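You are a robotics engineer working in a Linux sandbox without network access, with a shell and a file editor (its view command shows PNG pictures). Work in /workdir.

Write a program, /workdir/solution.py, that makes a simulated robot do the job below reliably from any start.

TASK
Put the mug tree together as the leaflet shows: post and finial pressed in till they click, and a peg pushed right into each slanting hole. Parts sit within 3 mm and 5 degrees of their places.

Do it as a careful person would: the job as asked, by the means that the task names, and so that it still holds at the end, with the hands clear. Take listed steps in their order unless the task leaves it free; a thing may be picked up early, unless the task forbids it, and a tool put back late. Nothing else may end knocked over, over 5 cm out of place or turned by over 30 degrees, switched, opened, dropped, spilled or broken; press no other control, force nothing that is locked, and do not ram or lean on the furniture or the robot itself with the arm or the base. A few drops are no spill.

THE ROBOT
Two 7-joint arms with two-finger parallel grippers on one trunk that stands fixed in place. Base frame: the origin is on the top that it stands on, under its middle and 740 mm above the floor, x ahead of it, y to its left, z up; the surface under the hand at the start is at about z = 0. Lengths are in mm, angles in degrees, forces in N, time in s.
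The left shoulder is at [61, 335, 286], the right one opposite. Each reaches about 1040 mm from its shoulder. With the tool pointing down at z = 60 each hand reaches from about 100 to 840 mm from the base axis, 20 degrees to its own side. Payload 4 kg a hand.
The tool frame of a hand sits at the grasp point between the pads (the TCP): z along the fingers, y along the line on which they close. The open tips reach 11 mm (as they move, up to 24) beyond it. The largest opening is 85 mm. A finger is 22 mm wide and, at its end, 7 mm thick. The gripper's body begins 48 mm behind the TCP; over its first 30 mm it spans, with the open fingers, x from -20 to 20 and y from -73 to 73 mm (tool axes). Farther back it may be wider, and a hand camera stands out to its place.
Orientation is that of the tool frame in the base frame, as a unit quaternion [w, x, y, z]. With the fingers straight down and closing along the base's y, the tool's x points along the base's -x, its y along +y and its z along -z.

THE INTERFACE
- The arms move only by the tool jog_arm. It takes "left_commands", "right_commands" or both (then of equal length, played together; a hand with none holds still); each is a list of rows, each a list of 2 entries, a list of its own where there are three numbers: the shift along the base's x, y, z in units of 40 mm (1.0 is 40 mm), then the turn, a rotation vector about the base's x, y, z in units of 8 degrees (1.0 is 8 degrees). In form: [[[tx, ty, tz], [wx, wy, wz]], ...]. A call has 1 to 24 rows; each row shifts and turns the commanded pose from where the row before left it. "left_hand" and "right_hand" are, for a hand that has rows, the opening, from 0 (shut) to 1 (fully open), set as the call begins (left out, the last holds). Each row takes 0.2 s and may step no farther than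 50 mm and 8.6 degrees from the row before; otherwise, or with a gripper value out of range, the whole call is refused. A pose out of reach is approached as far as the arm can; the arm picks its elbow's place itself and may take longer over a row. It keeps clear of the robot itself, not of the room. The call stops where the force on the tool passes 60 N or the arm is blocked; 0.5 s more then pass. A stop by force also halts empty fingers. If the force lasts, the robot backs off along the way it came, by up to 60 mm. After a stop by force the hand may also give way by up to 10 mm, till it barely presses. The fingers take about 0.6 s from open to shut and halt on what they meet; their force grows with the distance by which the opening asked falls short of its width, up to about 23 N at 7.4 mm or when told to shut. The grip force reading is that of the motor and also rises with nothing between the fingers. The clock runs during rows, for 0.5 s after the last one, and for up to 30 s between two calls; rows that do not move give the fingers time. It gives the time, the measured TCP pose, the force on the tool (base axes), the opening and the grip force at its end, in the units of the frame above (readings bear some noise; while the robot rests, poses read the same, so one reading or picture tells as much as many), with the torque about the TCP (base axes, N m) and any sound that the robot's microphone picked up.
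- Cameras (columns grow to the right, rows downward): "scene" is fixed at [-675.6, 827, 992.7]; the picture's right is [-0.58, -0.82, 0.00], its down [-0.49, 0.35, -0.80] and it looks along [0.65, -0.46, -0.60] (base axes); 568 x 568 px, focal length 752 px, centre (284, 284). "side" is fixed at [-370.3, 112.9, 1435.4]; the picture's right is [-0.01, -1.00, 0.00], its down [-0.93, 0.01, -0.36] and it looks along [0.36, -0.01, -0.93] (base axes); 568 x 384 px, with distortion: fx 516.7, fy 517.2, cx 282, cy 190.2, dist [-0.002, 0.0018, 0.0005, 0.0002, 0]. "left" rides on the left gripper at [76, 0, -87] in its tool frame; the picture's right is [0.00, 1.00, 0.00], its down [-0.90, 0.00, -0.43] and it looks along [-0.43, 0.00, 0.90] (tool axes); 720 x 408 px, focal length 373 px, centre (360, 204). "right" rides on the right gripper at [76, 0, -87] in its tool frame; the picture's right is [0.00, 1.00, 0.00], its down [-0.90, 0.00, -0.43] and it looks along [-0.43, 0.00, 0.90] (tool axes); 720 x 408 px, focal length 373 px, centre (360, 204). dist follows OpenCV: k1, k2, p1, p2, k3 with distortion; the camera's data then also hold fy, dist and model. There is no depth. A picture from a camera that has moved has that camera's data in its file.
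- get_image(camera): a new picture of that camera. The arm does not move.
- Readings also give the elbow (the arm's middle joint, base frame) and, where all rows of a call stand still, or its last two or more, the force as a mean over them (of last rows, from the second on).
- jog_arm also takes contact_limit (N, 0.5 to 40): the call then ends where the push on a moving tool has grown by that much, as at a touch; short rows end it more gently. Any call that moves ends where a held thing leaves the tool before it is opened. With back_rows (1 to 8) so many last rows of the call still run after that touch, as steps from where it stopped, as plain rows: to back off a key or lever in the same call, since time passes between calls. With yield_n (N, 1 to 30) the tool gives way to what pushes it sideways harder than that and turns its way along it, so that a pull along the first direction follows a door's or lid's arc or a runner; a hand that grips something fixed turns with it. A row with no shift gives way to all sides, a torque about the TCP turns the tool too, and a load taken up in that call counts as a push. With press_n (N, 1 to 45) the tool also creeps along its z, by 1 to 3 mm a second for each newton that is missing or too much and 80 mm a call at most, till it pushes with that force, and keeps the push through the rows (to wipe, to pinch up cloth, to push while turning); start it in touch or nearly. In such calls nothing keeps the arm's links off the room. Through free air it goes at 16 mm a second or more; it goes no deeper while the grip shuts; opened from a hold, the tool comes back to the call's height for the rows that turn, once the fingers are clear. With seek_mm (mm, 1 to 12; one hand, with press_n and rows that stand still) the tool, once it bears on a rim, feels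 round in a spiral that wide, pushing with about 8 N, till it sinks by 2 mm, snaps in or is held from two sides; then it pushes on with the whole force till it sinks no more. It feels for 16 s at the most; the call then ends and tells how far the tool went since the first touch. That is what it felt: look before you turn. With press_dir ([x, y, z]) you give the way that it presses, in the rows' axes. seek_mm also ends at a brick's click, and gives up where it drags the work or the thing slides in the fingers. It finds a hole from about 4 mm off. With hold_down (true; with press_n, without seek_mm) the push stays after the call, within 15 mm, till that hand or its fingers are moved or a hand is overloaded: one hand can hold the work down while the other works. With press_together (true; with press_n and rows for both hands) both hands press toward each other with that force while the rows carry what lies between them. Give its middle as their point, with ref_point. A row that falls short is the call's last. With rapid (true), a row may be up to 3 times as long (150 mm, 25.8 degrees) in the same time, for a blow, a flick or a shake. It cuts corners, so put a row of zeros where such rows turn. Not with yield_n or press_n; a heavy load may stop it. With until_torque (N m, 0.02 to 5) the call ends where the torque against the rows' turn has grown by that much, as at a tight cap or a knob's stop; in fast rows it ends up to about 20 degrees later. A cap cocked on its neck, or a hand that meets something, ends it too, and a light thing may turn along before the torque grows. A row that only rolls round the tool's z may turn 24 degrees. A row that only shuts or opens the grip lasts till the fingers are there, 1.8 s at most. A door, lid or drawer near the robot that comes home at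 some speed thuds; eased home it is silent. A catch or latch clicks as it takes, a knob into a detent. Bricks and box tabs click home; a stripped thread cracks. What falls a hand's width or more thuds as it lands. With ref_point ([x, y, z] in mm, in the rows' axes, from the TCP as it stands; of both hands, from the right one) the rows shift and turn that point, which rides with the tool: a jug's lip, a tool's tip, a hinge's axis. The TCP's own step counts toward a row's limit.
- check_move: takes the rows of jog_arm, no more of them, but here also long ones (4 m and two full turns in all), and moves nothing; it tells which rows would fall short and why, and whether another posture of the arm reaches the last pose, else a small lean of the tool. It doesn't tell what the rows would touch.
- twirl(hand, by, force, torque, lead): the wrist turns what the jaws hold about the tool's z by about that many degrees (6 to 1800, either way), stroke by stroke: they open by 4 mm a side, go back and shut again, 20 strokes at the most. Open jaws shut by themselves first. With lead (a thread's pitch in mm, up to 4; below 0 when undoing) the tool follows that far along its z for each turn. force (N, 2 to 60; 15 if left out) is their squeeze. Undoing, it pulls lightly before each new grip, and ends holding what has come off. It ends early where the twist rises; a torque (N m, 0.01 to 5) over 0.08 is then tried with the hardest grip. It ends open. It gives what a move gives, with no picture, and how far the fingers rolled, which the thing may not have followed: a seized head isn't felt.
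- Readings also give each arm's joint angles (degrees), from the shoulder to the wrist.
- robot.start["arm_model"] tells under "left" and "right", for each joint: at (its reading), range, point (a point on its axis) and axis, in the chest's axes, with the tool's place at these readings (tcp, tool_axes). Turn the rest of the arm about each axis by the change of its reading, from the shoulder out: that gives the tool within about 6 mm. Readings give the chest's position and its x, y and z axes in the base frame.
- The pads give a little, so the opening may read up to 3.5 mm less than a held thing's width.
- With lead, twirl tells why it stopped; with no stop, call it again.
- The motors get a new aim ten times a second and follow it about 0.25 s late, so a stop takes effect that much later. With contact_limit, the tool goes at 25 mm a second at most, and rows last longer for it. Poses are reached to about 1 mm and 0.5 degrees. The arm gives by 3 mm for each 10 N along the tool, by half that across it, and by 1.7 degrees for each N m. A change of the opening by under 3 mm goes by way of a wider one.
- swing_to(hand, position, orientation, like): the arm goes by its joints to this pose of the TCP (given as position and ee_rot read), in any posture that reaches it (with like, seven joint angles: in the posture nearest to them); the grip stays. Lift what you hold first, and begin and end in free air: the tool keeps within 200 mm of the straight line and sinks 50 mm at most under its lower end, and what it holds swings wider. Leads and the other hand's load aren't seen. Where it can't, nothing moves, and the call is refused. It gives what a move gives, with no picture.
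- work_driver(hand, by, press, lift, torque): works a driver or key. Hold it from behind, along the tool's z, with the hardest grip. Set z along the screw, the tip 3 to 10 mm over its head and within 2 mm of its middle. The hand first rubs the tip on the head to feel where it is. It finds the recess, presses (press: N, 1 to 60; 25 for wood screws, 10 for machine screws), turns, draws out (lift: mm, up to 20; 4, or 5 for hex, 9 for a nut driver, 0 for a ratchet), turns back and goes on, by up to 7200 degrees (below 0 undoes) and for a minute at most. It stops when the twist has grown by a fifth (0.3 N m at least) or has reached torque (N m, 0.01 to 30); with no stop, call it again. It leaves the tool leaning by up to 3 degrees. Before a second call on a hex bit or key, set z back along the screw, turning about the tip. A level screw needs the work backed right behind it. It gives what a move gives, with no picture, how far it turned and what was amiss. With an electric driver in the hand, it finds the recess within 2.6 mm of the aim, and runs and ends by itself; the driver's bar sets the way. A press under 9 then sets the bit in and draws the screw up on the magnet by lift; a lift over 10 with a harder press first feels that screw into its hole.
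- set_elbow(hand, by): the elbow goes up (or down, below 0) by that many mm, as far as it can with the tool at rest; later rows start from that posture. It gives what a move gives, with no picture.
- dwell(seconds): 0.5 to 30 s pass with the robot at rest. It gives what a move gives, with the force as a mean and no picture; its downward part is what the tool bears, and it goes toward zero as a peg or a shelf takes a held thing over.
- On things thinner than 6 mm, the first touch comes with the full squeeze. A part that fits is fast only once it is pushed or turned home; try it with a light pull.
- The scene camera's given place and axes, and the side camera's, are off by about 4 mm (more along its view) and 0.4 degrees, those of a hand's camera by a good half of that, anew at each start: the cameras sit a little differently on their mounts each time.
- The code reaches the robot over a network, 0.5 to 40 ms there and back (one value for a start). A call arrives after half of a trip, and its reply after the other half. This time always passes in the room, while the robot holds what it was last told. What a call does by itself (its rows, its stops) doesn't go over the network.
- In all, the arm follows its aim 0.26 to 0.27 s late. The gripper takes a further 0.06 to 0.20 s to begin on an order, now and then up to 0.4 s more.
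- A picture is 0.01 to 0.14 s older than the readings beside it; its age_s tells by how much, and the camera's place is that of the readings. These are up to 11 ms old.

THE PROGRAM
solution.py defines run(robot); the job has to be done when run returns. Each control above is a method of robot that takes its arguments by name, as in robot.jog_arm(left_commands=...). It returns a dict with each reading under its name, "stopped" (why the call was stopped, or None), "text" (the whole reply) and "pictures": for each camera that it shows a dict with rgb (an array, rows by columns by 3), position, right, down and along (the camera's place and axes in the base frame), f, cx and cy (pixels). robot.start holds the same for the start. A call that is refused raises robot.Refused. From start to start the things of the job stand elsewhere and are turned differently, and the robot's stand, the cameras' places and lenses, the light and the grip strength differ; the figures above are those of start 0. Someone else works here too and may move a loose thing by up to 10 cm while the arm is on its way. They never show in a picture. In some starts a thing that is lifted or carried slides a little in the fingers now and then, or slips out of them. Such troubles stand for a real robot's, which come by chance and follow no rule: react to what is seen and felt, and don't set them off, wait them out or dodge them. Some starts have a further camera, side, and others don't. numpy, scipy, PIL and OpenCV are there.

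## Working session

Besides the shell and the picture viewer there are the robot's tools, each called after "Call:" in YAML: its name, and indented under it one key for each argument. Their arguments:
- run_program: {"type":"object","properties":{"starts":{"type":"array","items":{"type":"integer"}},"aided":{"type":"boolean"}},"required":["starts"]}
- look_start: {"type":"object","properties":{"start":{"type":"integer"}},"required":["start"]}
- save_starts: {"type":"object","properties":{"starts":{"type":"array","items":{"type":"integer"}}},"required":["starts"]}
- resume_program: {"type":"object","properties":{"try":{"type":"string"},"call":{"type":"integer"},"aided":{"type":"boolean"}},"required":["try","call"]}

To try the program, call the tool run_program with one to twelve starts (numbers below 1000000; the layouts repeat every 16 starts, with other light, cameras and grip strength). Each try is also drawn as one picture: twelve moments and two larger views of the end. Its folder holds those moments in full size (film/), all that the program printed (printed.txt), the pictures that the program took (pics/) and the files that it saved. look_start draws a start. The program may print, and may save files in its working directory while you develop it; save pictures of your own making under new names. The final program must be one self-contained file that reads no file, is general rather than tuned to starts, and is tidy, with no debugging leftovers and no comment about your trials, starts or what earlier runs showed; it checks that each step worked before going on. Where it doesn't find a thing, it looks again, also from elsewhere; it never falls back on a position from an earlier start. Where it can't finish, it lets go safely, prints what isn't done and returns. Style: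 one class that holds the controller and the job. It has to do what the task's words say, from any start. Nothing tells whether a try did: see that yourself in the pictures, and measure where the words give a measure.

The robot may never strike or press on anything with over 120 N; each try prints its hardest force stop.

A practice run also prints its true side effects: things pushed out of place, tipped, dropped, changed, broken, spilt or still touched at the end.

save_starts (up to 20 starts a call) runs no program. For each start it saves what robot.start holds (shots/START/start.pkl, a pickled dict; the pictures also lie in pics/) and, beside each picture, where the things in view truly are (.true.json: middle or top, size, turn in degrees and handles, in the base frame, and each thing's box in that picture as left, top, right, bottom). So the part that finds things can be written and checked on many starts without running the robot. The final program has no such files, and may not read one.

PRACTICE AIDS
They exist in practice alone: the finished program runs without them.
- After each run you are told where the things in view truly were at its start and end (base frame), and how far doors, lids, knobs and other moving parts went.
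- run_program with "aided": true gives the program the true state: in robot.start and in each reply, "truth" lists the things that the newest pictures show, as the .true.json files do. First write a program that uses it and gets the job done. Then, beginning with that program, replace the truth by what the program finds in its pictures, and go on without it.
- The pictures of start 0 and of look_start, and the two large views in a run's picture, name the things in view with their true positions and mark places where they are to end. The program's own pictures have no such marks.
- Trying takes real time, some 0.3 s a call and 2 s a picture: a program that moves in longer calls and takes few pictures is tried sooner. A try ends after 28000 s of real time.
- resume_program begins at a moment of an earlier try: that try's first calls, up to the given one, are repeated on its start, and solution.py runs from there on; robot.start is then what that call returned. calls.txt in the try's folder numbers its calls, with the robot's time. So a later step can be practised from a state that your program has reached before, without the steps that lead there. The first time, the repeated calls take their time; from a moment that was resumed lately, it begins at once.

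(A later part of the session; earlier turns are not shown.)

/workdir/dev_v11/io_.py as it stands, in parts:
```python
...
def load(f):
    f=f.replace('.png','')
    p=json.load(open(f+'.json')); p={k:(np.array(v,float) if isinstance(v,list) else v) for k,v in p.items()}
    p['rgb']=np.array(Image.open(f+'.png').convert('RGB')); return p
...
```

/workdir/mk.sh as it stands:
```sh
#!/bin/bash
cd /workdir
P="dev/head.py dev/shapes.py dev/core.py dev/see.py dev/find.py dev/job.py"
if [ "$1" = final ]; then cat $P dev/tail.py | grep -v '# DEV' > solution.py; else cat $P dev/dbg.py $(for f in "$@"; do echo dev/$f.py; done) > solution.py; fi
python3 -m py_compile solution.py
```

Call:
run_program:
  starts: [30000,30001,30002,30003,30005,30006,30008,30009,30012,30013,30014,30015]

```text
start 30000: the program ran to its end; ended at 1151 s after 648 calls; force stops 0; side effects: none; picture: runs/048_start30000/film.png
truly, at the start (base frame, mm): mug tree foot middle [175.0, 17.0, 11.0], turned 95.0 degrees; maple peg middle [3.0, 221.0, 45.0], turned -81.0 degrees; maple peg middle [11.0, 167.0, 45.0], turned -81.0 degrees; maple peg middle [57.0, 229.0, 45.0], turned -81.0 degrees; maple peg middle [65.0, 176.0, 45.0], turned -81.0 degrees; maple peg middle [111.0, 238.0, 45.0], turned -81.0 degrees; maple peg middle [120.0, 184.0, 45.0], turned -81.0 degrees; mug tree post middle [232.0, -262.0, 120.0], turned 161.0 degrees; maple finial middle [0.0, -144.0, 24.0], turned -46.0 degrees; leaflet middle [447.0, 570.0, 133.0], turned -90.0 degrees; leaflet middle [427.0, -17.0, 133.0], turned -83.0 degrees; purple pen blank middle [255.0, 720.0, 44.0], turned -90.0 degrees; right peg board middle [183.0, 420.0, 20.0], turned -90.0 degrees; post board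 middle [128.0, -130.0, 9.0], turned -90.0 degrees; left peg board middle [183.0, 720.0, 20.0], turned -90.0 degrees; nylon washer middle [111.0, 420.0, 29.0], turned -90.0 degrees
truly, at the end (base frame, mm): mug tree foot middle [89.0, -45.0, 66.0], turned 122.0 degrees; maple peg middle [-69.0, -197.0, 59.0], turned -175.0 degrees; maple peg middle [-33.0, -146.0, 31.0], turned -117.0 degrees; maple peg middle [-113.0, -119.0, 61.0], turned -107.0 degrees; maple peg middle [-57.0, -108.0, 98.0], turned 134.0 degrees; maple peg middle [-11.0, -79.0, 31.0], turned -74.0 degrees; maple peg middle [12.0, -117.0, 99.0], turned -155.0 degrees; mug tree post middle [-9.0, -105.0, 65.0], turned 120.0 degrees; maple finial middle [1.0, -238.0, 14.0], turned -4.0 degrees; leaflet middle [447.0, 570.0, 133.0], turned -90.0 degrees; knurled mandrel nut middle [198.0, 345.0, 8.0], turned -90.0 degrees; right peg board middle [183.0, 420.0, 20.0], turned -90.0 degrees
Looking again, since the finial is not where it was.
Looking again, since the finial is not where it was.
Looking again, since the tree is not where it was.
Looking again, since the tree is not where it was.
Looking again, since the tree is not where it was.
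Looking again, since the tree is not where it was.
Looking again, since the tree is not where it was.
Looking again, since the tree is not where it was.
Looking again, since the tree is not where it was.
Looking again, since the tree is not where it was.
Not done: finial.

start 30001: the program ran to its end; ended at 656 s after 391 calls; force stops 0; side effects: none; picture: runs/048_start30001/film.png
truly, at the start (base frame, mm): mug tree foot middle [238.0, 18.0, 11.0], turned 88.0 degrees; maple peg middle [-2.0, 160.0, 45.0], turned -80.0 degrees; maple peg middle [7.0, 107.0, 45.0], turned -80.0 degrees; maple peg middle [52.0, 170.0, 45.0], turned -80.0 degrees; maple peg middle [61.0, 117.0, 45.0], turned -80.0 degrees; maple peg middle [106.0, 179.0, 45.0], turned -80.0 degrees; maple peg middle [115.0, 126.0, 45.0], turned -80.0 degrees; mug tree post middle [249.0, -107.0, 120.0], turned 127.0 degrees; maple finial middle [17.0, -127.0, 32.0], turned -86.0 degrees; leaflet middle [446.0, -40.0, 133.0], turned -84.0 degrees; leaflet middle [447.0, 570.0, 133.0], turned -90.0 degrees; yellow pen blank middle [255.0, 420.0, 40.0], turned -90.0 degrees; end bushing middle [207.0, 420.0, 27.0], turned -90.0 degrees; right peg board middle [183.0, 420.0, 20.0], turned -90.0 degrees; black spacer middle [159.0, 420.0, 25.0], turned -90.0 degrees; purple pen blank middle [255.0, 720.0, 44.0], turned -90.0 degrees
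truly, at the end (base frame, mm): mug tree foot middle [239.0, 18.0, 11.0], turned 88.0 degrees; maple peg middle [233.0, -24.0, 219.0], turned -26.0 degrees; maple peg middle [200.0, 3.0, 165.0], turned -52.0 degrees; maple peg middle [206.0, 45.0, 111.0], turned 35.0 degrees; maple peg middle [273.0, -8.0, 111.0], turned 52.0 degrees; maple peg middle [279.0, 34.0, 165.0], turned -111.0 degrees; maple peg middle [245.0, 61.0, 219.0], turned -145.0 degrees; mug tree post middle [239.0, 18.0, 126.0], turned 142.0 degrees; maple finial middle [239.0, 18.0, 260.0], turned -19.0 degrees; leaflet middle [447.0, 570.0, 133.0], turned -90.0 degrees; yellow pen blank middle [255.0, 420.0, 40.0], turned -90.0 degrees; end bushing middle [207.0, 420.0, 27.0], turned -90.0 degrees; black spacer middle [159.0, 420.0, 25.0], turned -90.0 degrees; right peg board middle [183.0, 420.0, 20.0], turned -90.0 degrees; purple pen blank middle [255.0, 720.0, 44.0], turned -90.0 degrees
The mug tree is put together.

start 30002: the program ran to its end; ended at 808 s after 506 calls; force stops 0; side effects: none; picture: runs/048_start30002/film.png
truly, at the start (base frame, mm): mug tree foot middle [172.0, 40.0, 11.0], turned -71.0 degrees; maple peg middle [158.0, 284.0, 45.0], turned -98.0 degrees; maple peg middle [150.0, 230.0, 45.0], turned -98.0 degrees; maple peg middle [212.0, 276.0, 45.0], turned -98.0 degrees; maple peg middle [205.0, 223.0, 45.0], turned -98.0 degrees; maple peg middle [267.0, 268.0, 45.0], turned -98.0 degrees; maple peg middle [259.0, 215.0, 45.0], turned -98.0 degrees; mug tree post middle [269.0, -228.0, 120.0], turned -71.0 degrees; maple finial middle [33.0, -187.0, 32.0], turned -64.0 degrees; leaflet middle [447.0, 570.0, 133.0], turned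 -90.0 degrees; leaflet middle [491.0, 38.0, 133.0], turned -79.0 degrees; yellow pen blank middle [255.0, 420.0, 40.0], turned -90.0 degrees; end bushing middle [207.0, 420.0, 27.0], turned -90.0 degrees; left peg board middle [183.0, 720.0, 20.0], turned -90.0 degrees; dowel board middle [208.0, 249.0, 9.0], turned -98.0 degrees; right peg board middle [183.0, 420.0, 20.0], turned -90.0 degrees
truly, at the end (base frame, mm): mug tree foot middle [175.0, 38.0, 11.0], turned -71.0 degrees; maple peg middle [179.0, -5.0, 219.0], turned 3.0 degrees; maple peg middle [137.0, 57.0, 111.0], turned 21.0 degrees; maple peg middle [172.0, 81.0, 219.0], turned -86.0 degrees; maple peg middle [139.0, 15.0, 165.0], turned -41.0 degrees; maple peg middle [211.0, 61.0, 165.0], turned 164.0 degrees; maple peg middle [214.0, 19.0, 111.0], turned 64.0 degrees; mug tree post middle [175.0, 38.0, 126.0], turned -26.0 degrees; maple finial middle [175.0, 38.0, 260.0], turned -45.0 degrees; yellow pen blank middle [255.0, 420.0, 40.0], turned -90.0 degrees; leaflet middle [447.0, 570.0, 133.0], turned -90.0 degrees; end bushing middle [207.0, 420.0, 27.0], turned -90.0 degrees; black spacer middle [159.0, 420.0, 25.0], turned -90.0 degrees; nylon washer middle [111.0, 420.0, 29.0], turned -90.0 degrees; right peg board middle [183.0, 420.0, 20.0], turned -90.0 degrees
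Looking again, since the post will not go in.
The mug tree is put together.

start 30003: the program ran to its end; ended at 829 s after 463 calls; force stops 0; side effects: none; picture: runs/048_start30003/film.png
truly, at the start (base frame, mm): mug tree foot middle [202.0, 56.0, 11.0], turned 14.0 degrees; maple peg middle [179.0, 243.0, 45.0], turned -84.0 degrees; maple peg middle [184.0, 189.0, 45.0], turned -84.0 degrees; maple peg middle [234.0, 249.0, 45.0], turned -84.0 degrees; maple peg middle [239.0, 195.0, 45.0], turned -84.0 degrees; maple peg middle [288.0, 254.0, 45.0], turned -84.0 degrees; maple peg middle [294.0, 201.0, 45.0], turned -84.0 degrees; mug tree post middle [350.0, 47.0, 20.0], turned 175.0 degrees; maple finial middle [123.0, -179.0, 32.0], turned -68.0 degrees; leaflet middle [471.0, 118.0, 133.0], turned -96.0 degrees; leaflet middle [447.0, 570.0, 133.0], turned -90.0 degrees; dowel board middle [236.0, 222.0, 9.0], turned -84.0 degrees; yellow pen blank middle [255.0, 420.0, 40.0], turned -90.0 degrees; end bushing middle [207.0, 420.0, 27.0], turned -90.0 degrees; post board middle [165.0, -163.0, 9.0], turned -68.0 degrees; right peg board middle [183.0, 420.0, 20.0], turned -90.0 degrees
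truly, at the end (base frame, mm): mug tree foot middle [203.0, 55.0, 11.0], turned 24.0 degrees; maple peg middle [168.0, 80.0, 219.0], turned -143.0 degrees; maple peg middle [237.0, 30.0, 219.0], turned 146.0 degrees; maple peg middle [199.0, 12.0, 165.0], turned -6.0 degrees; maple peg middle [208.0, 97.0, 165.0], turned -96.0 degrees; maple peg middle [164.0, 37.0, 111.0], turned -49.0 degrees; maple peg middle [242.0, 72.0, 111.0], turned -154.0 degrees; mug tree post middle [203.0, 55.0, 126.0], turned -156.0 degrees; maple finial middle [203.0, 55.0, 260.0], turned -59.0 degrees; leaflet middle [447.0, 570.0, 133.0], turned -90.0 degrees; yellow pen blank middle [255.0, 420.0, 40.0], turned -90.0 degrees; end bushing middle [207.0, 420.0, 27.0], turned -90.0 degrees
Looking again, since the post has slipped out of the fingers.
The mug tree is put together.

start 30005: the program ran to its end; ended at 680 s after 404 calls; force stops 0; side effects: none; picture: runs/048_start30005/film.png
truly, at the start (base frame, mm): mug tree foot middle [245.0, 37.0, 11.0], turned 96.0 degrees; maple peg middle [-3.0, 163.0, 45.0], turned -81.0 degrees; maple peg middle [5.0, 109.0, 45.0], turned -81.0 degrees; maple peg middle [51.0, 171.0, 45.0], turned -81.0 degrees; maple peg middle [60.0, 118.0, 45.0], turned -81.0 degrees; maple peg middle [106.0, 179.0, 45.0], turned -81.0 degrees; maple peg middle [114.0, 126.0, 45.0], turned -81.0 degrees; mug tree post middle [159.0, 18.0, 20.0], turned 0.0 degrees; maple finial middle [194.0, -158.0, 32.0], turned -80.0 degrees; leaflet middle [457.0, 58.0, 133.0], turned -93.0 degrees; leaflet middle [447.0, 570.0, 133.0], turned -90.0 degrees; yellow pen blank middle [255.0, 420.0, 40.0], turned -90.0 degrees;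 post board middle [238.0, -149.0, 9.0], turned -80.0 degrees; end bushing middle [207.0, 420.0, 27.0], turned -90.0 degrees; knurled mandrel nut middle [198.0, 345.0, 8.0], turned -90.0 degrees
truly, at the end (base frame, mm): mug tree foot middle [246.0, 36.0, 11.0], turned 96.0 degrees; maple peg middle [206.0, 23.0, 165.0], turned -73.0 degrees; maple peg middle [278.0, 6.0, 111.0], turned 63.0 degrees; maple peg middle [255.0, 78.0, 219.0], turned -101.0 degrees; maple peg middle [237.0, -6.0, 220.0], turned -55.0 degrees; maple peg middle [288.0, 47.0, 165.0], turned 121.0 degrees; maple peg middle [215.0, 64.0, 111.0], turned -116.0 degrees; mug tree post middle [246.0, 36.0, 126.0], turned -43.0 degrees; maple finial middle [246.0, 36.0, 260.0], turned -168.0 degrees; leaflet middle [447.0, 570.0, 133.0], turned -90.0 degrees; yellow pen blank middle [255.0, 420.0, 40.0], turned -90.0 degrees; end bushing middle [207.0, 420.0, 27.0], turned -90.0 degrees; purple pen blank middle [255.0, 720.0, 44.0], turned -90.0 degrees; black spacer middle [159.0, 420.0, 25.0], turned -90.0 degrees
The mug tree is put together.

start 30006: the program ran to its end; ended at 650 s after 403 calls; force stops 0; side effects: none; picture: runs/048_start30006/film.png
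truly, at the start (base frame, mm): mug tree foot middle [162.0, 46.0, 11.0], turned -166.0 degrees; maple peg middle [158.0, 252.0, 45.0], turned -90.0 degrees; maple peg middle [158.0, 198.0, 45.0], turned -90.0 degrees; maple peg middle [213.0, 252.0, 45.0], turned -90.0 degrees; maple peg middle [213.0, 198.0, 45.0], turned -90.0 degrees; maple peg middle [268.0, 252.0, 45.0], turned -90.0 degrees; maple peg middle [268.0, 198.0, 45.0], turned -90.0 degrees; mug tree post middle [133.0, -224.0, 120.0], turned -23.0 degrees; maple finial middle [0.0, -238.0, 24.0], turned 141.0 degrees; leaflet middle [447.0, 570.0, 133.0], turned -90.0 degrees; leaflet middle [465.0, 43.0, 133.0], turned -86.0 degrees; yellow pen blank middle [255.0, 420.0, 40.0], turned -90.0 degrees; purple pen blank middle [255.0, 720.0, 44.0], turned -90.0 degrees; end bushing middle [207.0, 420.0, 27.0], turned -90.0 degrees; dowel board middle [213.0, 225.0, 9.0], turned -90.0 degrees; right peg board middle [183.0, 420.0, 20.0], turned -90.0 degrees
truly, at the end (base frame, mm): mug tree foot middle [169.0, 41.0, 11.0], turned -167.0 degrees; maple peg middle [208.0, 58.0, 219.0], turned -156.0 degrees; maple peg middle [202.0, 15.0, 165.0], turned -145.0 degrees; maple peg middle [129.0, 25.0, 219.0], turned -51.0 degrees; maple peg middle [162.0, -1.0, 111.0], turned -9.0 degrees; maple peg middle [136.0, 69.0, 165.0], turned -87.0 degrees; maple peg middle [175.0, 84.0, 111.0], turned -50.0 degrees; mug tree post middle [169.0, 41.0, 126.0], turned -99.0 degrees; maple finial middle [169.0, 41.0, 260.0], turned 117.0 degrees; leaflet middle [447.0, 570.0, 133.0], turned -90.0 degrees; yellow pen blank middle [255.0, 420.0, 40.0], turned -90.0 degrees; end bushing middle [207.0, 420.0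, 27.0], turned -90.0 degrees; purple pen blank middle [255.0, 720.0, 44.0], turned -90.0 degrees; black spacer middle [159.0, 420.0, 25.0], turned -90.0 degrees
The mug tree is put together.

start 30008: the program ran to its end; ended at 1663 s after 910 calls; force stops 0; side effects: none; picture: runs/048_start30008/film.png
truly, at the start (base frame, mm): mug tree foot middle [161.0, 31.0, 11.0], turned 0.0 degrees; maple peg middle [86.0, 206.0, 45.0], turned -79.0 degrees; maple peg middle [96.0, 153.0, 45.0], turned -79.0 degrees; maple peg middle [140.0, 216.0, 45.0], turned -79.0 degrees; maple peg middle [150.0, 163.0, 45.0], turned -79.0 degrees; maple peg middle [194.0, 226.0, 45.0], turned -79.0 degrees; maple peg middle [204.0, 173.0, 45.0], turned -79.0 degrees; mug tree post middle [151.0, -205.0, 120.0], turned -62.0 degrees; maple finial middle [82.0, -226.0, 24.0], turned -148.0 degrees; leaflet middle [438.0, 23.0, 133.0], turned -91.0 degrees; leaflet middle [447.0, 570.0, 133.0], turned -90.0 degrees; yellow pen blank middle [255.0, 420.0, 40.0], turned -90.0 degrees; end bushing middle [207.0, 420.0, 27.0], turned -90.0 degrees; post board middle [128.0, -130.0, 9.0], turned -90.0 degrees; knurled mandrel nut middle [198.0, 345.0, 8.0], turned -90.0 degrees; right peg board middle [183.0, 420.0, 20.0], turned -90.0 degrees
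truly, at the end (base frame, mm): mug tree foot middle [164.0, 32.0, 11.0], turned 80.0 degrees; maple peg middle [167.0, -11.0, 219.0], turned -16.0 degrees; maple peg middle [126.0, 51.0, 111.0], turned -100.0 degrees; maple peg middle [163.0, 74.0, 219.0], turned 141.0 degrees; maple peg middle [200.0, 55.0, 165.0], turned -148.0 degrees; maple peg middle [128.0, 9.0, 165.0], turned -58.0 degrees; maple peg middle [203.0, 13.0, 111.0], turned 62.0 degrees; mug tree post middle [164.0, 32.0, 126.0], turned -27.0 degrees; maple finial middle [164.0, 32.0, 260.0], turned -159.0 degrees; leaflet middle [447.0, 570.0, 133.0], turned -90.0 degrees; yellow pen blank middle [255.0, 420.0, 40.0], turned -90.0 degrees; end bushing middle [207.0, 420.0, 27.0], turned -90.0 degrees; black spacer middle [159.0, 420.0, 25.0], turned -90.0 degrees
Looking again, since the peg has slipped out of the fingers.
Looking again, since the finial is not where it was.
Looking again, since no part for the finial was within sight and reach.
Looking again, since the right hand falls short.
Looking again, since no part for the finial was within sight and reach.
Looking again, since the left arm finds no way to put in the finial.
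Looking again, since the finial has slipped out of the fingers.
Looking again, since the right arm finds no way to put in the finial.
Looking again, since the finial has slipped out of the fingers.
The mug tree is put together.

start 30009: the program ran to its end; ended at 892 s after 500 calls; force stops 0; side effects: none; picture: runs/048_start30009/film.png
truly, at the start (base frame, mm): mug tree foot middle [128.0, 35.0, 11.0], turned -91.0 degrees; maple peg middle [12.0, 218.0, 45.0], turned -86.0 degrees; maple peg middle [14.0, 164.0, 45.0], turned -92.0 degrees; maple peg middle [67.0, 220.0, 45.0], turned -83.0 degrees; maple peg middle [69.0, 166.0, 45.0], turned -94.0 degrees; maple peg middle [122.0, 222.0, 45.0], turned -102.0 degrees; maple peg middle [124.0, 168.0, 45.0], turned -89.0 degrees; mug tree post middle [274.0, 66.0, 21.0], turned 2.0 degrees; maple finial middle [-1.0, -151.0, 24.0], turned 111.0 degrees; leaflet middle [391.0, 107.0, 133.0], turned -90.0 degrees; leaflet middle [447.0, 570.0, 133.0], turned -90.0 degrees; yellow pen blank middle [255.0, 420.0, 40.0], turned -90.0 degrees; end bushing middle [207.0, 420.0, 27.0], turned -90.0 degrees; post board middle [151.0, -132.0, 9.0], turned -82.0 degrees; right peg board middle [183.0, 420.0, 20.0], turned -90.0 degrees; black spacer middle [159.0, 420.0, 25.0], turned -90.0 degrees
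truly, at the end (base frame, mm): mug tree foot middle [172.0, 36.0, 11.0], turned -171.0 degrees; maple peg middle [179.0, -7.0, 219.0], turned 106.0 degrees; maple peg middle [132.0, 51.0, 111.0], turned -94.0 degrees; maple peg middle [165.0, 78.0, 219.0], turned -148.0 degrees; maple peg middle [212.0, 21.0, 111.0], turned 70.0 degrees; maple peg middle [138.0, 9.0, 165.0], turned -52.0 degrees; maple peg middle [205.0, 63.0, 165.0], turned 146.0 degrees; mug tree post middle [172.0, 36.0, 126.0], turned -21.0 degrees; maple finial middle [172.0, 36.0, 260.0], turned 136.0 degrees; leaflet middle [447.0, 570.0, 133.0], turned -90.0 degrees; yellow pen blank middle [255.0, 420.0, 40.0], turned -90.0 degrees; end bushing middle [207.0, 420.0, 27.0], turned -90.0 degrees; purple pen blank middle [255.0, 720.0, 44.0], turned -90.0 degrees; black spacer middle [159.0, 420.0, 25.0], turned -90.0 degrees
The mug tree is put together.

start 30012: the program ran to its end; ended at 623 s after 389 calls; force stops 0; side effects: none; picture: runs/048_start30012/film.png
truly, at the start (base frame, mm): mug tree foot middle [206.0, 32.0, 11.0], turned -108.0 degrees; maple peg middle [169.0, 222.0, 45.0], turned -82.0 degrees; maple peg middle [176.0, 169.0, 45.0], turned -82.0 degrees; maple peg middle [223.0, 230.0, 45.0], turned -82.0 degrees; maple peg middle [231.0, 176.0, 45.0], turned -82.0 degrees; maple peg middle [277.0, 238.0, 45.0], turned -82.0 degrees; maple peg middle [285.0, 184.0, 45.0], turned -82.0 degrees; mug tree post middle [256.0, -152.0, 120.0], turned -147.0 degrees; maple finial middle [26.0, -145.0, 32.0], turned -97.0 degrees; leaflet middle [495.0, 57.0, 133.0], turned -94.0 degrees; leaflet middle [447.0, 570.0, 133.0], turned -90.0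 degrees; dowel board middle [227.0, 203.0, 9.0], turned -82.0 degrees; yellow pen blank middle [255.0, 420.0, 40.0], turned -90.0 degrees; end bushing middle [207.0, 420.0, 27.0], turned -90.0 degrees; right peg board middle [183.0, 420.0, 20.0], turned -90.0 degrees; black spacer middle [159.0, 420.0, 25.0], turned -90.0 degrees
truly, at the end (base frame, mm): mug tree foot middle [210.0, 32.0, 11.0], turned -111.0 degrees; maple peg middle [182.0, 64.0, 219.0], turned -157.0 degrees; maple peg middle [238.0, -1.0, 219.0], turned -96.0 degrees; maple peg middle [196.0, -8.0, 165.0], turned -20.0 degrees; maple peg middle [168.0, 24.0, 111.0], turned 13.0 degrees; maple peg middle [225.0, 72.0, 165.0], turned -158.0 degrees; maple peg middle [252.0, 39.0, 111.0], turned 144.0 degrees; mug tree post middle [210.0, 32.0, 126.0], turned -170.0 degrees; maple finial middle [210.0, 32.0, 260.0], turned -70.0 degrees; leaflet middle [447.0, 570.0, 133.0], turned -90.0 degrees; yellow pen blank middle [255.0, 420.0, 40.0], turned -90.0 degrees; end bushing middle [207.0, 420.0, 27.0], turned -90.0 degrees; black spacer middle [159.0, 420.0, 25.0], turned -90.0 degrees
The mug tree is put together.

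start 30013: the program ran to its end; ended at 616 s after 391 calls; force stops 0; side effects: none; picture: runs/048_start30013/film.png
truly, at the start (base frame, mm): mug tree foot middle [171.0, 25.0, 11.0], turned 51.0 degrees; maple peg middle [183.0, 283.0, 45.0], turned -111.0 degrees; maple peg middle [164.0, 233.0, 45.0], turned -111.0 degrees; maple peg middle [234.0, 264.0, 45.0], turned -111.0 degrees; maple peg middle [215.0, 213.0, 45.0], turned -111.0 degrees; maple peg middle [286.0, 244.0, 45.0], turned -111.0 degrees; maple peg middle [266.0, 194.0, 45.0], turned -111.0 degrees; mug tree post middle [278.0, -158.0, 120.0], turned -16.0 degrees; maple finial middle [54.0, -138.0, 32.0], turned -97.0 degrees; leaflet middle [473.0, 60.0, 133.0], turned -100.0 degrees; leaflet middle [447.0, 570.0, 133.0], turned -90.0 degrees; dowel board middle [225.0, 238.0, 9.0], turned -111.0 degrees; yellow pen blank middle [255.0, 420.0, 40.0], turned -90.0 degrees; purple pen blank middle [255.0, 720.0, 44.0], turned -90.0 degrees; end bushing middle [207.0, 420.0, 27.0], turned -90.0 degrees; post board middle [99.0, -144.0, 9.0], turned -97.0 degrees
truly, at the end (base frame, mm): mug tree foot middle [173.0, 25.0, 11.0], turned 89.0 degrees; maple peg middle [179.0, -17.0, 219.0], turned 7.0 degrees; maple peg middle [134.0, 42.0, 111.0], turned 25.0 degrees; maple peg middle [168.0, 68.0, 219.0], turned -131.0 degrees; maple peg middle [139.0, 0.0, 165.0], turned -37.0 degrees; maple peg middle [208.0, 51.0, 165.0], turned 128.0 degrees; maple peg middle [213.0, 9.0, 111.0], turned 50.0 degrees; mug tree post middle [173.0, 25.0, 126.0], turned -23.0 degrees; maple finial middle [173.0, 25.0, 260.0], turned -76.0 degrees; leaflet middle [447.0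, 570.0, 133.0], turned -90.0 degrees; yellow pen blank middle [255.0, 420.0, 40.0], turned -90.0 degrees; end bushing middle [207.0, 420.0, 27.0], turned -90.0 degrees; black spacer middle [159.0, 420.0, 25.0], turned -90.0 degrees; purple pen blank middle [255.0, 720.0, 44.0], turned -90.0 degrees
The mug tree is put together.

start 30014: the program ran to its end; ended at 677 s after 419 calls; force stops 0; side effects: none; picture: runs/048_start30014/film.png
truly, at the start (base frame, mm): mug tree foot middle [158.0, 12.0, 11.0], turned 73.0 degrees; maple peg middle [136.0, 263.0, 45.0], turned -94.0 degrees; maple peg middle [132.0, 209.0, 45.0], turned -94.0 degrees; maple peg middle [191.0, 259.0, 45.0], turned -94.0 degrees; maple peg middle [187.0, 205.0, 45.0], turned -94.0 degrees; maple peg middle [245.0, 255.0, 45.0], turned -94.0 degrees; maple peg middle [241.0, 201.0, 45.0], turned -94.0 degrees; mug tree post middle [183.0, -170.0, 122.0], turned -93.0 degrees; maple finial middle [103.0, -166.0, 32.0], turned -93.0 degrees; leaflet middle [442.0, 64.0, 133.0], turned -94.0 degrees; leaflet middle [397.0, 570.0, 133.0], turned -90.0 degrees; yellow pen blank middle [205.0, 420.0, 40.0], turned -90.0 degrees; post board middle [148.0, -168.0, 9.0], turned -93.0 degrees; dowel board middle [189.0, 232.0, 9.0], turned -94.0 degrees; purple pen blank middle [205.0, 720.0, 44.0], turned -90.0 degrees; right peg board middle [133.0, 420.0, 20.0], turned -90.0 degrees
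truly, at the end (base frame, mm): mug tree foot middle [157.0, 10.0, 11.0], turned 154.0 degrees; maple peg middle [155.0, 53.0, 219.0], turned -135.0 degrees; maple peg middle [157.0, -33.0, 220.0], turned -15.0 degrees; maple peg middle [193.0, 33.0, 165.0], turned 139.0 degrees; maple peg middle [120.0, -12.0, 165.0], turned -41.0 degrees; maple peg middle [194.0, -10.0, 111.0], turned 82.0 degrees; maple peg middle [119.0, 30.0, 111.0], turned -73.0 degrees; mug tree post middle [157.0, 10.0, 126.0], turned -28.0 degrees; maple finial middle [157.0, 10.0, 260.0], turned -76.0 degrees; leaflet middle [397.0, 570.0, 133.0], turned -90.0 degrees; yellow pen blank middle [205.0, 420.0, 40.0], turned -90.0 degrees; right peg board middle [133.0, 420.0, 20.0], turned -90.0 degrees
The mug tree is put together.

start 30015: the program ran to its end; ended at 685 s after 399 calls; force stops 0; side effects: none; picture: runs/048_start30015/film.png
truly, at the start (base frame, mm): mug tree foot middle [205.0, -441.0, 11.0], turned -22.0 degrees; maple peg middle [148.0, -241.0, 45.0], turned -78.0 degrees; maple peg middle [159.0, -293.0, 45.0], turned -78.0 degrees; maple peg middle [201.0, -229.0, 45.0], turned -78.0 degrees; maple peg middle [213.0, -282.0, 45.0], turned -78.0 degrees; maple peg middle [255.0, -218.0, 45.0], turned -78.0 degrees; maple peg middle [267.0, -270.0, 45.0], turned -78.0 degrees; mug tree post middle [214.0, -722.0, 120.0], turned 105.0 degrees; maple finial middle [114.0, -778.0, 24.0], turned -180.0 degrees; leaflet middle [449.0, -496.0, 133.0], turned -80.0 degrees; leaflet middle [447.0, 70.0, 133.0], turned -90.0 degrees; yellow pen blank middle [255.0, -80.0, 40.0], turned -90.0 degrees; dowel board middle [207.0, -255.0,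 9.0], turned -78.0 degrees; end bushing middle [207.0, -80.0, 27.0], turned -90.0 degrees; knurled mandrel nut middle [198.0, -155.0, 8.0], turned -90.0 degrees; right peg board middle [183.0, -80.0, 20.0], turned -90.0 degrees
truly, at the end (base frame, mm): mug tree foot middle [206.0, -440.0, 11.0], turned 59.0 degrees; maple peg middle [191.0, -400.0, 219.0], turned -117.0 degrees; maple peg middle [221.0, -480.0, 219.0], turned 4.0 degrees; maple peg middle [234.0, -407.0, 165.0], turned 156.0 degrees; maple peg middle [179.0, -473.0, 165.0], turned -130.0 degrees; maple peg middle [248.0, -447.0, 111.0], turned 98.0 degrees; maple peg middle [164.0, -433.0, 111.0], turned 123.0 degrees; mug tree post middle [206.0, -440.0, 126.0], turned 171.0 degrees; maple finial middle [206.0, -440.0, 260.0], turned -144.0 degrees; leaflet middle [447.0, 70.0, 133.0], turned -90.0 degrees; yellow pen blank middle [255.0, -80.0, 40.0], turned -90.0 degrees; end bushing middle [207.0, -80.0, 27.0], turned -90.0 degrees; purple pen blank middle [255.0, 220.0, 44.0], turned -90.0 degrees; black spacer middle [159.0, -80.0, 25.0], turned -90.0 degrees; nylon washer middle [111.0, -80.0, 29.0], turned -90.0 degrees; right peg board middle [183.0, -80.0, 20.0], turned -90.0 degrees
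The mug tree is put together.
```

View /workdir/runs/048_start30000/film.png

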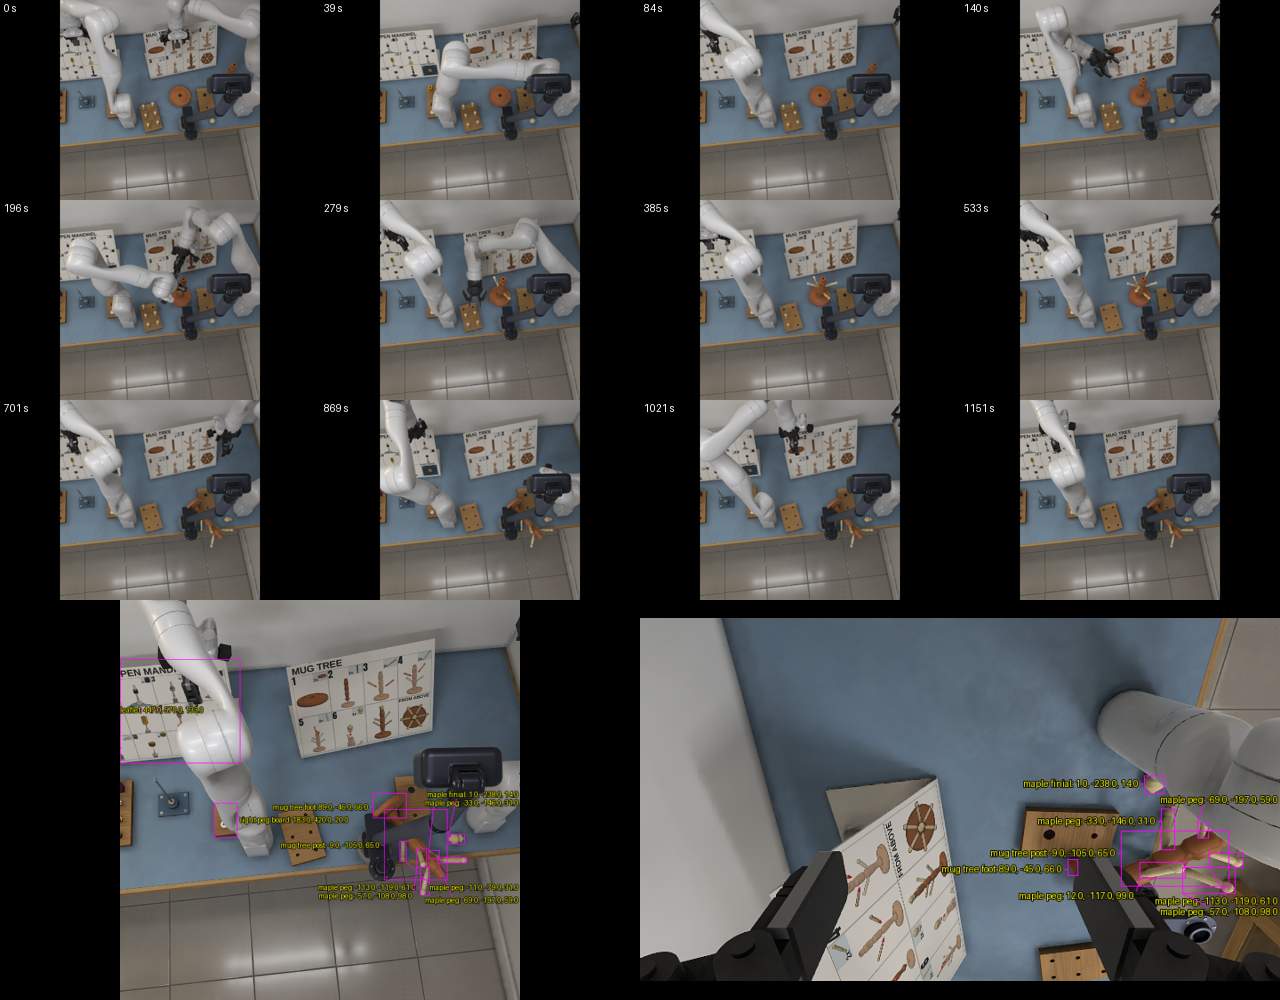

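```bash
cd /workdir && sed -n 335,520p runs/048_start30000/calls.txt | cut -c1-170
```

```text
335 535.4 s jog_arm
336 539.6 s swing_to
337 543.7 s swing_to
338 546.3 s swing_to
339 547.3 s dwell
340 547.4 s get_image
341 550.0 s swing_to
342 554.9 s swing_to
343 556.1 s jog_arm
344 559.3 s swing_to
345 560.3 s dwell
346 560.4 s get_image
347 563.6 s swing_to
348 564.6 s dwell
349 564.6 s get_image
350 567.1 s swing_to
351 568.2 s dwell
352 568.2 s get_image
353 572.7 s swing_to
354 573.7 s dwell
355 573.7 s get_image
356 575.8 s swing_to
357 579.4 s swing_to
358 580.4 s dwell
359 580.4 s get_image
360 583.1 s swing_to
361 584.1 s dwell
362 584.1 s get_image
363 589.9 s swing_to
364 590.9 s dwell
365 590.9 s get_image
366 594.3 s swing_to
367 595.3 s dwell
368 595.4 s get_image
369 600.2 s swing_to
370 605.3 s swing_to
371 609.1 s swing_to
372 610.6 s swing_to
373 611.6 s dwell
374 611.7 s get_image
375 615.6 s swing_to
376 618.7 s swing_to
377 619.7 s dwell
378 619.7 s get_image
379 625.2 s swing_to
380 629.3 s swing_to
381 632.9 s swing_to
382 633.9 s dwell
383 633.9 s get_image
384 638.6 s swing_to
385 639.7 s swing_to
386 640.7 s dwell
387 640.8 s get_image
388 643.5 s swing_to
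389 647.6 s jog_arm
390 652.5 s swing_to
391 653.8 s swing_to
392 654.8 s dwell
393 654.8 s get_image
394 656.3 s swing_to
395 657.9 s swing_to
396 662.8 s swing_to
397 663.9 s jog_arm
398 667.9 s swing_to
399 668.9 s dwell
400 669.0 s get_image
401 673.8 s swing_to
402 678.5 s swing_to
403 679.5 s dwell
404 679.5 s get_image
405 681.7 s swing_to
406 682.8 s dwell
407 682.8 s get_image
408 685.4 s swing_to
409 686.4 s dwell
410 686.4 s get_image
411 689.7 s swing_to
412 692.8 s swing_to
413 696.2 s swing_to
414 697.2 s dwell
415 697.2 s get_image
416 700.7 s swing_to
417 704.0 s swing_to
418 705.0 s dwell
419 705.0 s get_image
420 707.5 s swing_to
421 708.5 s dwell
422 708.5 s get_image
423 710.1 s swing_to
424 711.1 s dwell
425 711.1 s get_image
426 713.4 s swing_to
427 715.9 s swing_to
428 716.7 s swing_to
429 721.5 s swing_to
430 722.5 s dwell
431 722.5 s get_image
432 727.4 s swing_to
433 728.4 s dwell
434 728.4 s get_image
435 732.6 s swing_to
436 736.6 s swing_to
437 737.6 s dwell
438 737.6 s get_image
439 742.5 s swing_to
440 747.3 s swing_to
441 748.4 s dwell
442 748.4 s get_image
443 751.5 s swing_to
444 754.5 s swing_to
445 758.5 s swing_to
446 762.2 s swing_to
447 763.3 s dwell
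448 763.3 s get_image
449 765.8 s swing_to
450 766.8 s dwell
451 766.8 s get_image
452 770.3 s swing_to
453 773.6 s swing_to
454 774.6 s dwell
455 774.6 s get_image
456 779.0 s swing_to
457 780.0 s dwell
458 780.0 s get_image
459 784.1 s swing_to
460 785.9 s swing_to
461 786.8 s swing_to
462 790.4 s swing_to
463 791.4 s dwell
464 791.5 s get_image
465 794.3 s swing_to
466 795.4 s dwell
467 795.4 s get_image
468 798.0 s swing_to
469 799.1 s dwell
470 799.1 s get_image
471 801.7 s swing_to
472 802.7 s dwell
473 802.7 s get_image
474 806.2 s swing_to
475 810.2 s swing_to
476 814.4 s swing_to
477 818.4 s swing_to
478 819.4 s dwell
479 819.5 s get_image
480 822.2 s swing_to
481 823.2 s dwell
482 823.2 s get_image
483 827.1 s swing_to
484 828.2 s dwell
485 828.2 s get_image
486 830.0 s swing_to
487 831.0 s dwell
488 831.0 s get_image
489 833.4 s swing_to
490 835.2 s swing_to
491 836.1 s swing_to
492 840.4 s swing_to
493 841.5 s dwell
494 841.5 s get_image
495 844.8 s swing_to
496 845.8 s dwell
497 845.9 s get_image
498 848.1 s swing_to
499 849.1 s dwell
500 849.2 s get_image
501 853.6 s swing_to
502 854.7 s dwell
503 854.7 s get_image
504 856.9 s swing_to
505 859.4 s swing_to
506 860.4 s dwell
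507 860.4 s get_image
508 862.8 s swing_to
509 863.8 s dwell
510 863.8 s get_image
511 869.2 s swing_to
512 870.3 s dwell
513 870.3 s get_image
514 873.6 s swing_to
515 874.7 s dwell
516 874.7 s get_image
517 879.6 s swing_to
518 881.5 s swing_to
519 882.5 s swing_to
520 885.8 s swing_to
```

```bash
cd /workdir && cat dev/mont.py; cat > dev/t74.py <<'EOF'
import sys,glob,os,json,cv2,numpy as np
d=sys.argv[1]; a,b=int(sys.argv[2]),int(sys.argv[3])
calls=[l.split() for l in open(d+'/calls.txt') if 'get_image' in l]
pics=sorted([p for p in glob.glob(d+'/pics/*.png') if not os.path.basename(p).startswith('000')],key=lambda p:int(os.path.basename(p).split('_')[0]))
print(len(calls),len(pics)); out=[]
for c,p in zip(calls,pics):
    if a<=int(c[0])<=b:
        im=cv2.resize(cv2.imread(p),(480,272),interpolation=cv2.INTER_AREA); J=json.load(open(p[:-3]+'json'))
        cv2.putText(im,f"{c[0]} {c[1]}s {os.path.basename(p)[:-4]} {np.round(J['position']).astype(int)}",(4,16),0,.5,(0,255,255),1,cv2.LINE_AA); out.append(im)
while len(out)%4: out.append(out[0]*0)
cv2.imwrite('/tmp/m.png',np.vstack([np.hstack(out[k:k+4]) for k in range(0,len(out),4)]))
EOF
python3 dev/t74.py runs/048_start30000 335 412
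```

```text
import sys
from PIL import Image, ImageDraw
def mont(files,out,cols=2,scale=1.0,crop=None,rot=0):
    ims=[]
    for f in files:
        im=Image.open(f).convert('RGB') if isinstance(f,str) else Image.fromarray(f)
        if crop: im=im.crop(crop)
        if rot: im=im.rotate(rot,expand=True)
        if scale!=1: im=im.resize((int(im.width*scale),int(im.height*scale)),Image.LANCZOS)
        if isinstance(f,str): ImageDraw.Draw(im).text((3,3),f.split('/')[-1],fill=(255,255,0))
        ims.append(im)
    w=max(i.width for i in ims);h=max(i.height for i in ims)
    M=Image.new('RGB',(w*cols,h*((len(ims)+cols-1)//cols)))
    for k,i in enumerate(ims): M.paste(i,(w*(k%cols),h*(k//cols)))
    M.save(out)
if __name__=='__main__':
    import argparse
    a=argparse.ArgumentParser(); a.add_argument('f',nargs='+'); a.add_argument('-o',default='v/m.png'); a.add_argument('-c',type=int,default=2); a.add_argument('-s',type=float,default=1); a.add_argument('--crop'); a.add_argument('-r',type=int,default=0)
    a=a.parse_args(); mont(a.f,a.o,a.c,a.s,tuple(map(int,a.crop.split(','))) if a.crop else None,a.r)
160 160
```

View /tmp/m.png

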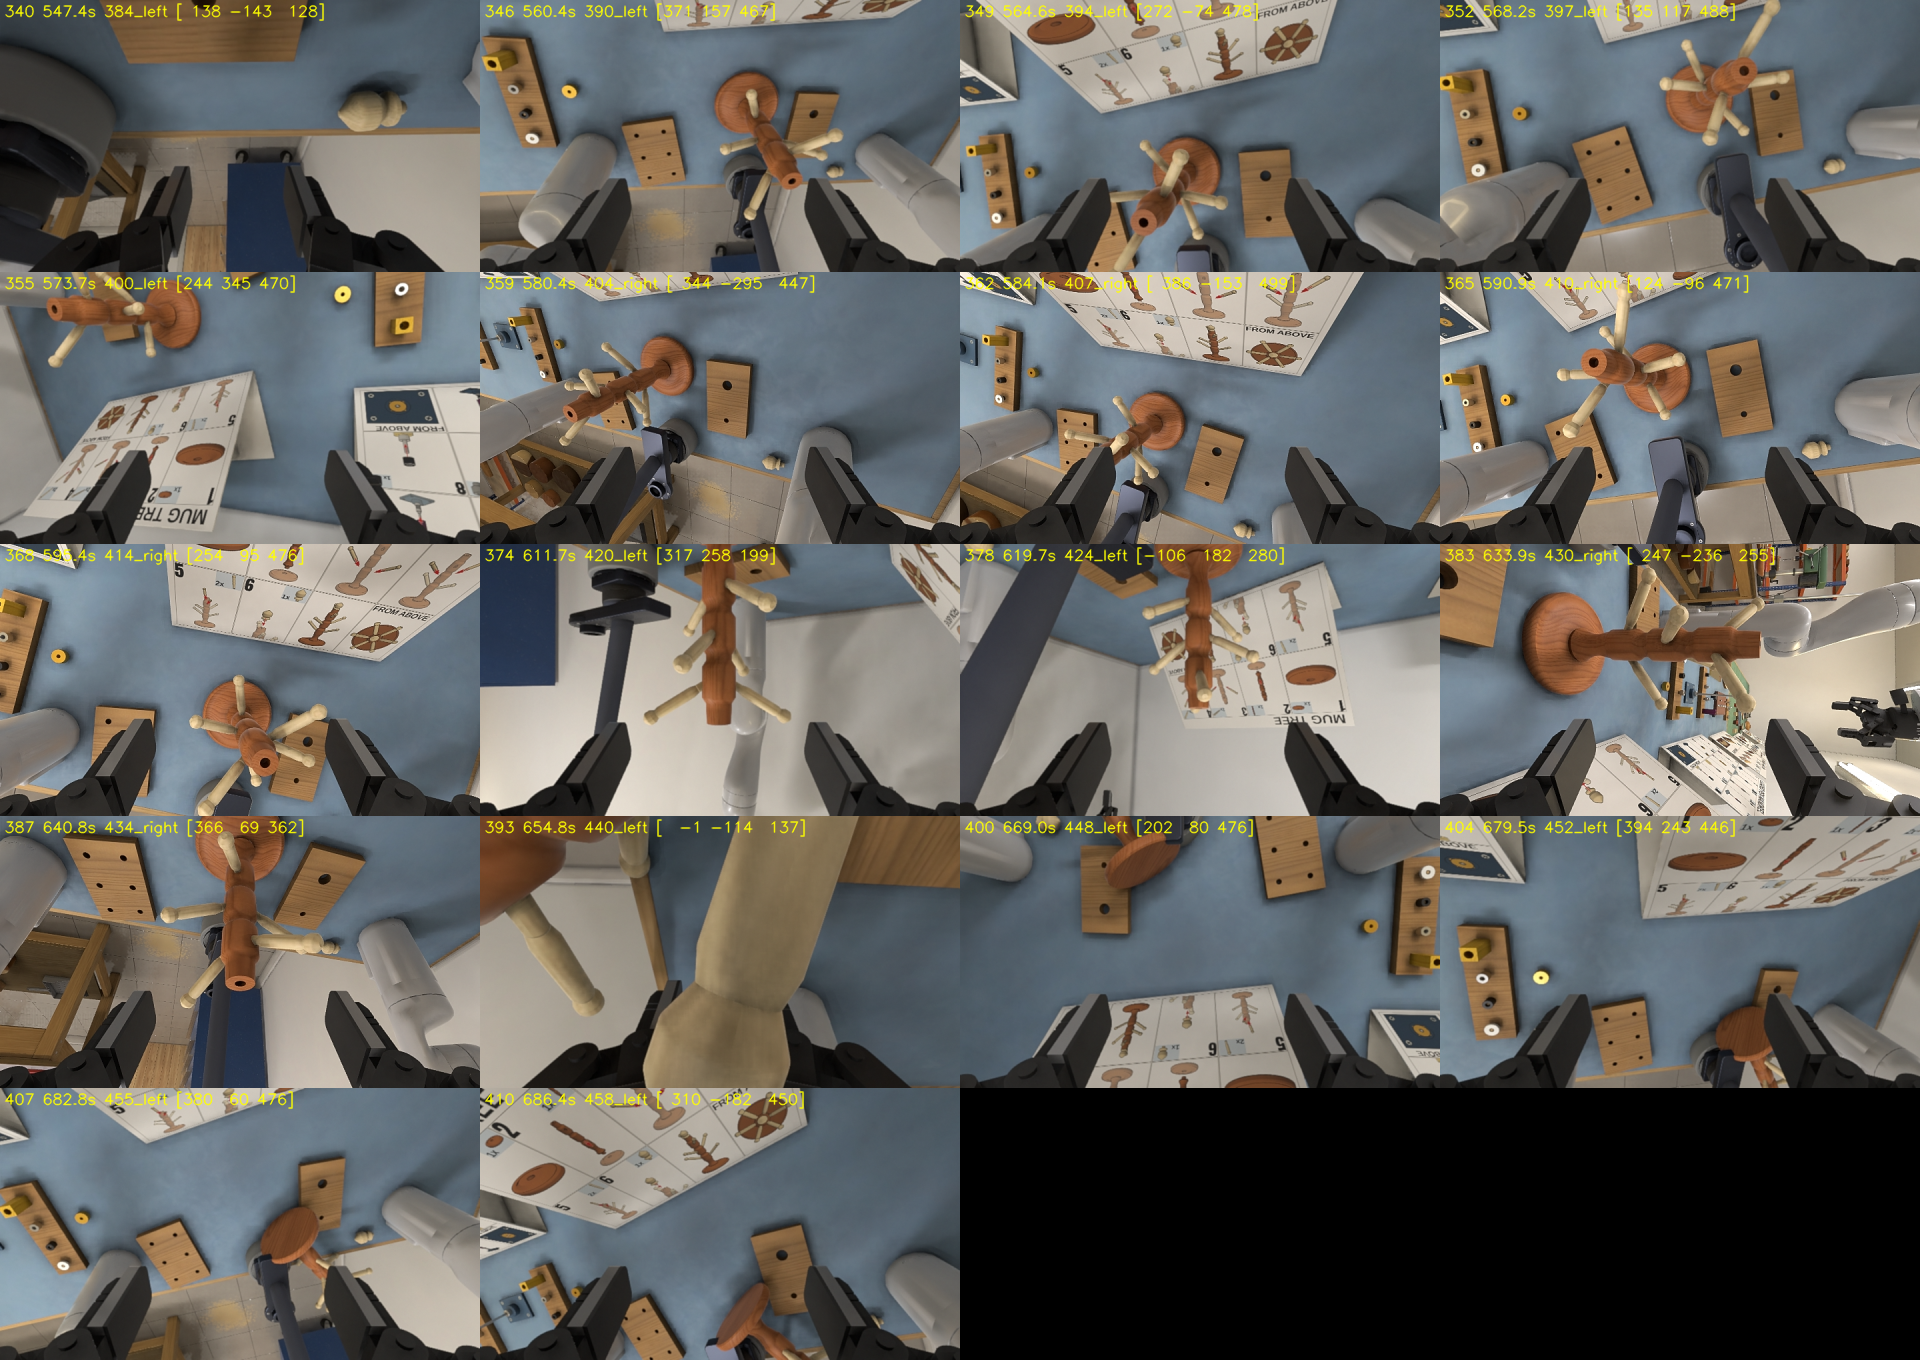

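```bash
cd /workdir && ./mk.sh ck && sed -n 520,605p final_v12.py
```

```text
                    if span < 20:
                        return False
            ahead.insert(0, here + (ahead[0] - here) / max(2, span // 100 + 1))
        return True

    def lead(self, hand, *goals, step=30.0, **options):
        """Lead the tool straight through some poses, in rows of about a step (mm); tells why it stopped, if it did."""
        rows = []
        for goal in goals:
            shift, spin = gap(self.aim[hand], goal)
            count = int(max(np.linalg.norm(shift) / step, np.linalg.norm(spin) / min(8, max(step / 3, 1)))) + 1
            rows += [[(shift / count / 40).tolist(), (spin / count / 8).tolist()]] * count
            self.aim[hand] = goal
        for first in range(0, len(rows), 24):
            if self.call('jog_arm', **{hand + '_commands': rows[first:first + 24]}, **options):
                break
        return self.now['stopped']

    def shift(self, hand, by, **options):
        return self.lead(hand, shifted(self.aim[hand], by), **options)

    def jog(self, hand, *goals, **options):
        """Lead the tool through poses that it has to reach; a touch just before the last one is let pass."""
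        stopped = self.lead(hand, *goals, **options)
        shift, spin = gap(self.tool(hand), goals[-1])
        if np.linalg.norm(shift) > 5 or np.linalg.norm(spin) > 3:
            self.aim[hand] = self.tool(hand)
            raise RuntimeError(stopped or f'the {hand} hand falls short')

    def grip(self, hand, opening):
        self.lead(hand, self.aim[hand], **{hand + '_hand': min(1.0, opening / 85)})
        return self.opening(hand)

    def release(self, hand, opening):
        """Open the fingers and draw them back."""
        self.held.pop(hand, None)
        self.grip(hand, opening)
        self.lead(hand, backed(self.aim[hand]), step=12)

    def rate(self, hand, tracks, own, margin, skip=(), partner=None, give=0.0):
        """The best first posture for each track, and a cost that is steep below a margin and infinite past its give."""
        joints, costs, room = np.zeros((len(tracks), 7)), np.full(len(tracks), np.inf), np.full(len(tracks), np.inf)
        for k in np.argsort(tracks[..., 2, 3].mean(0)):
            if np.any(clear := room > margin - give):
                room[clear] = np.minimum(room[clear], self.hand_room(hand, tracks[clear, k], own, skip, partner))
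        if np.any(clear := room > margin - give):
            joints[clear], costs[clear] = self.best_postures(hand, tracks[clear], own, partner)
        return joints, costs + 5 / np.clip(room - margin + 2, 2, 40) + 2 * np.maximum(margin - room, 0)

    def swing_to_best(self, hand, joints, costs, purpose):
        """Swing to the cheapest of some postures, favouring those that there is an easy way to; gives its number."""
        order = [k for k in np.argsort(costs) if np.isfinite(costs[k])]
        for _, effort, k in sorted((costs[k] + 0.6 * effort, effort, k) for effort, count in enumerate((24, 8, 3))
                                   for k in order[:count]):
            if (path := self.route(hand, joints[k], effort)) is not None and self.swing(hand, path):
                return k
        raise RuntimeError(f'the {hand} arm finds no way to {purpose}')

    def go_to_any(self, hand, tools, penalties, purpose):
        joints, costs = self.rate(hand, np.array(tools)[:, None], self.riders(hand), 20)
        self.swing_to_best(hand, joints, costs + penalties, purpose)

    def park(self, hand):
        """Bring a hand up and out to its own side of the work."""
        middle, side = 0 if self.tree is None else self.tree[1, 3], OUTWARD[hand]
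        spots = list(itertools.product((240, 320), (220, 290, 380, 480, 720), (430, 500), range(0, 360, 45)))
        tools = [pose((x, middle + side * out, z), -Z, bearing(angle)) for x, out, z, angle in spots]
        if np.abs(np.array(tools) - self.tool(hand)).max((1, 2)).min() < 2 and self.tool(hand)[2, 2] < -0.99:
            return
        self.go_to_any(hand, tools, [abs(480 - out) / 200 for _, out, _, _ in spots], 'stand aside')

    def park_both(self):
        """Park the higher hand first, unless the other arm is in its way."""
        higher = max(HANDS, key=lambda hand: self.tool(hand)[2, 3])
        with suppress(RuntimeError):
            self.park(higher)
        self.park(self.other(higher))
        self.park(higher)

    # ---------------------------------------------------------------- pictures

    def look(self, hand):
        self.call('dwell', seconds=0.5)
        return self.view(hand, self.robot.get_image(camera=hand)['pictures'][hand])

    def view(self, hand, picture):
```

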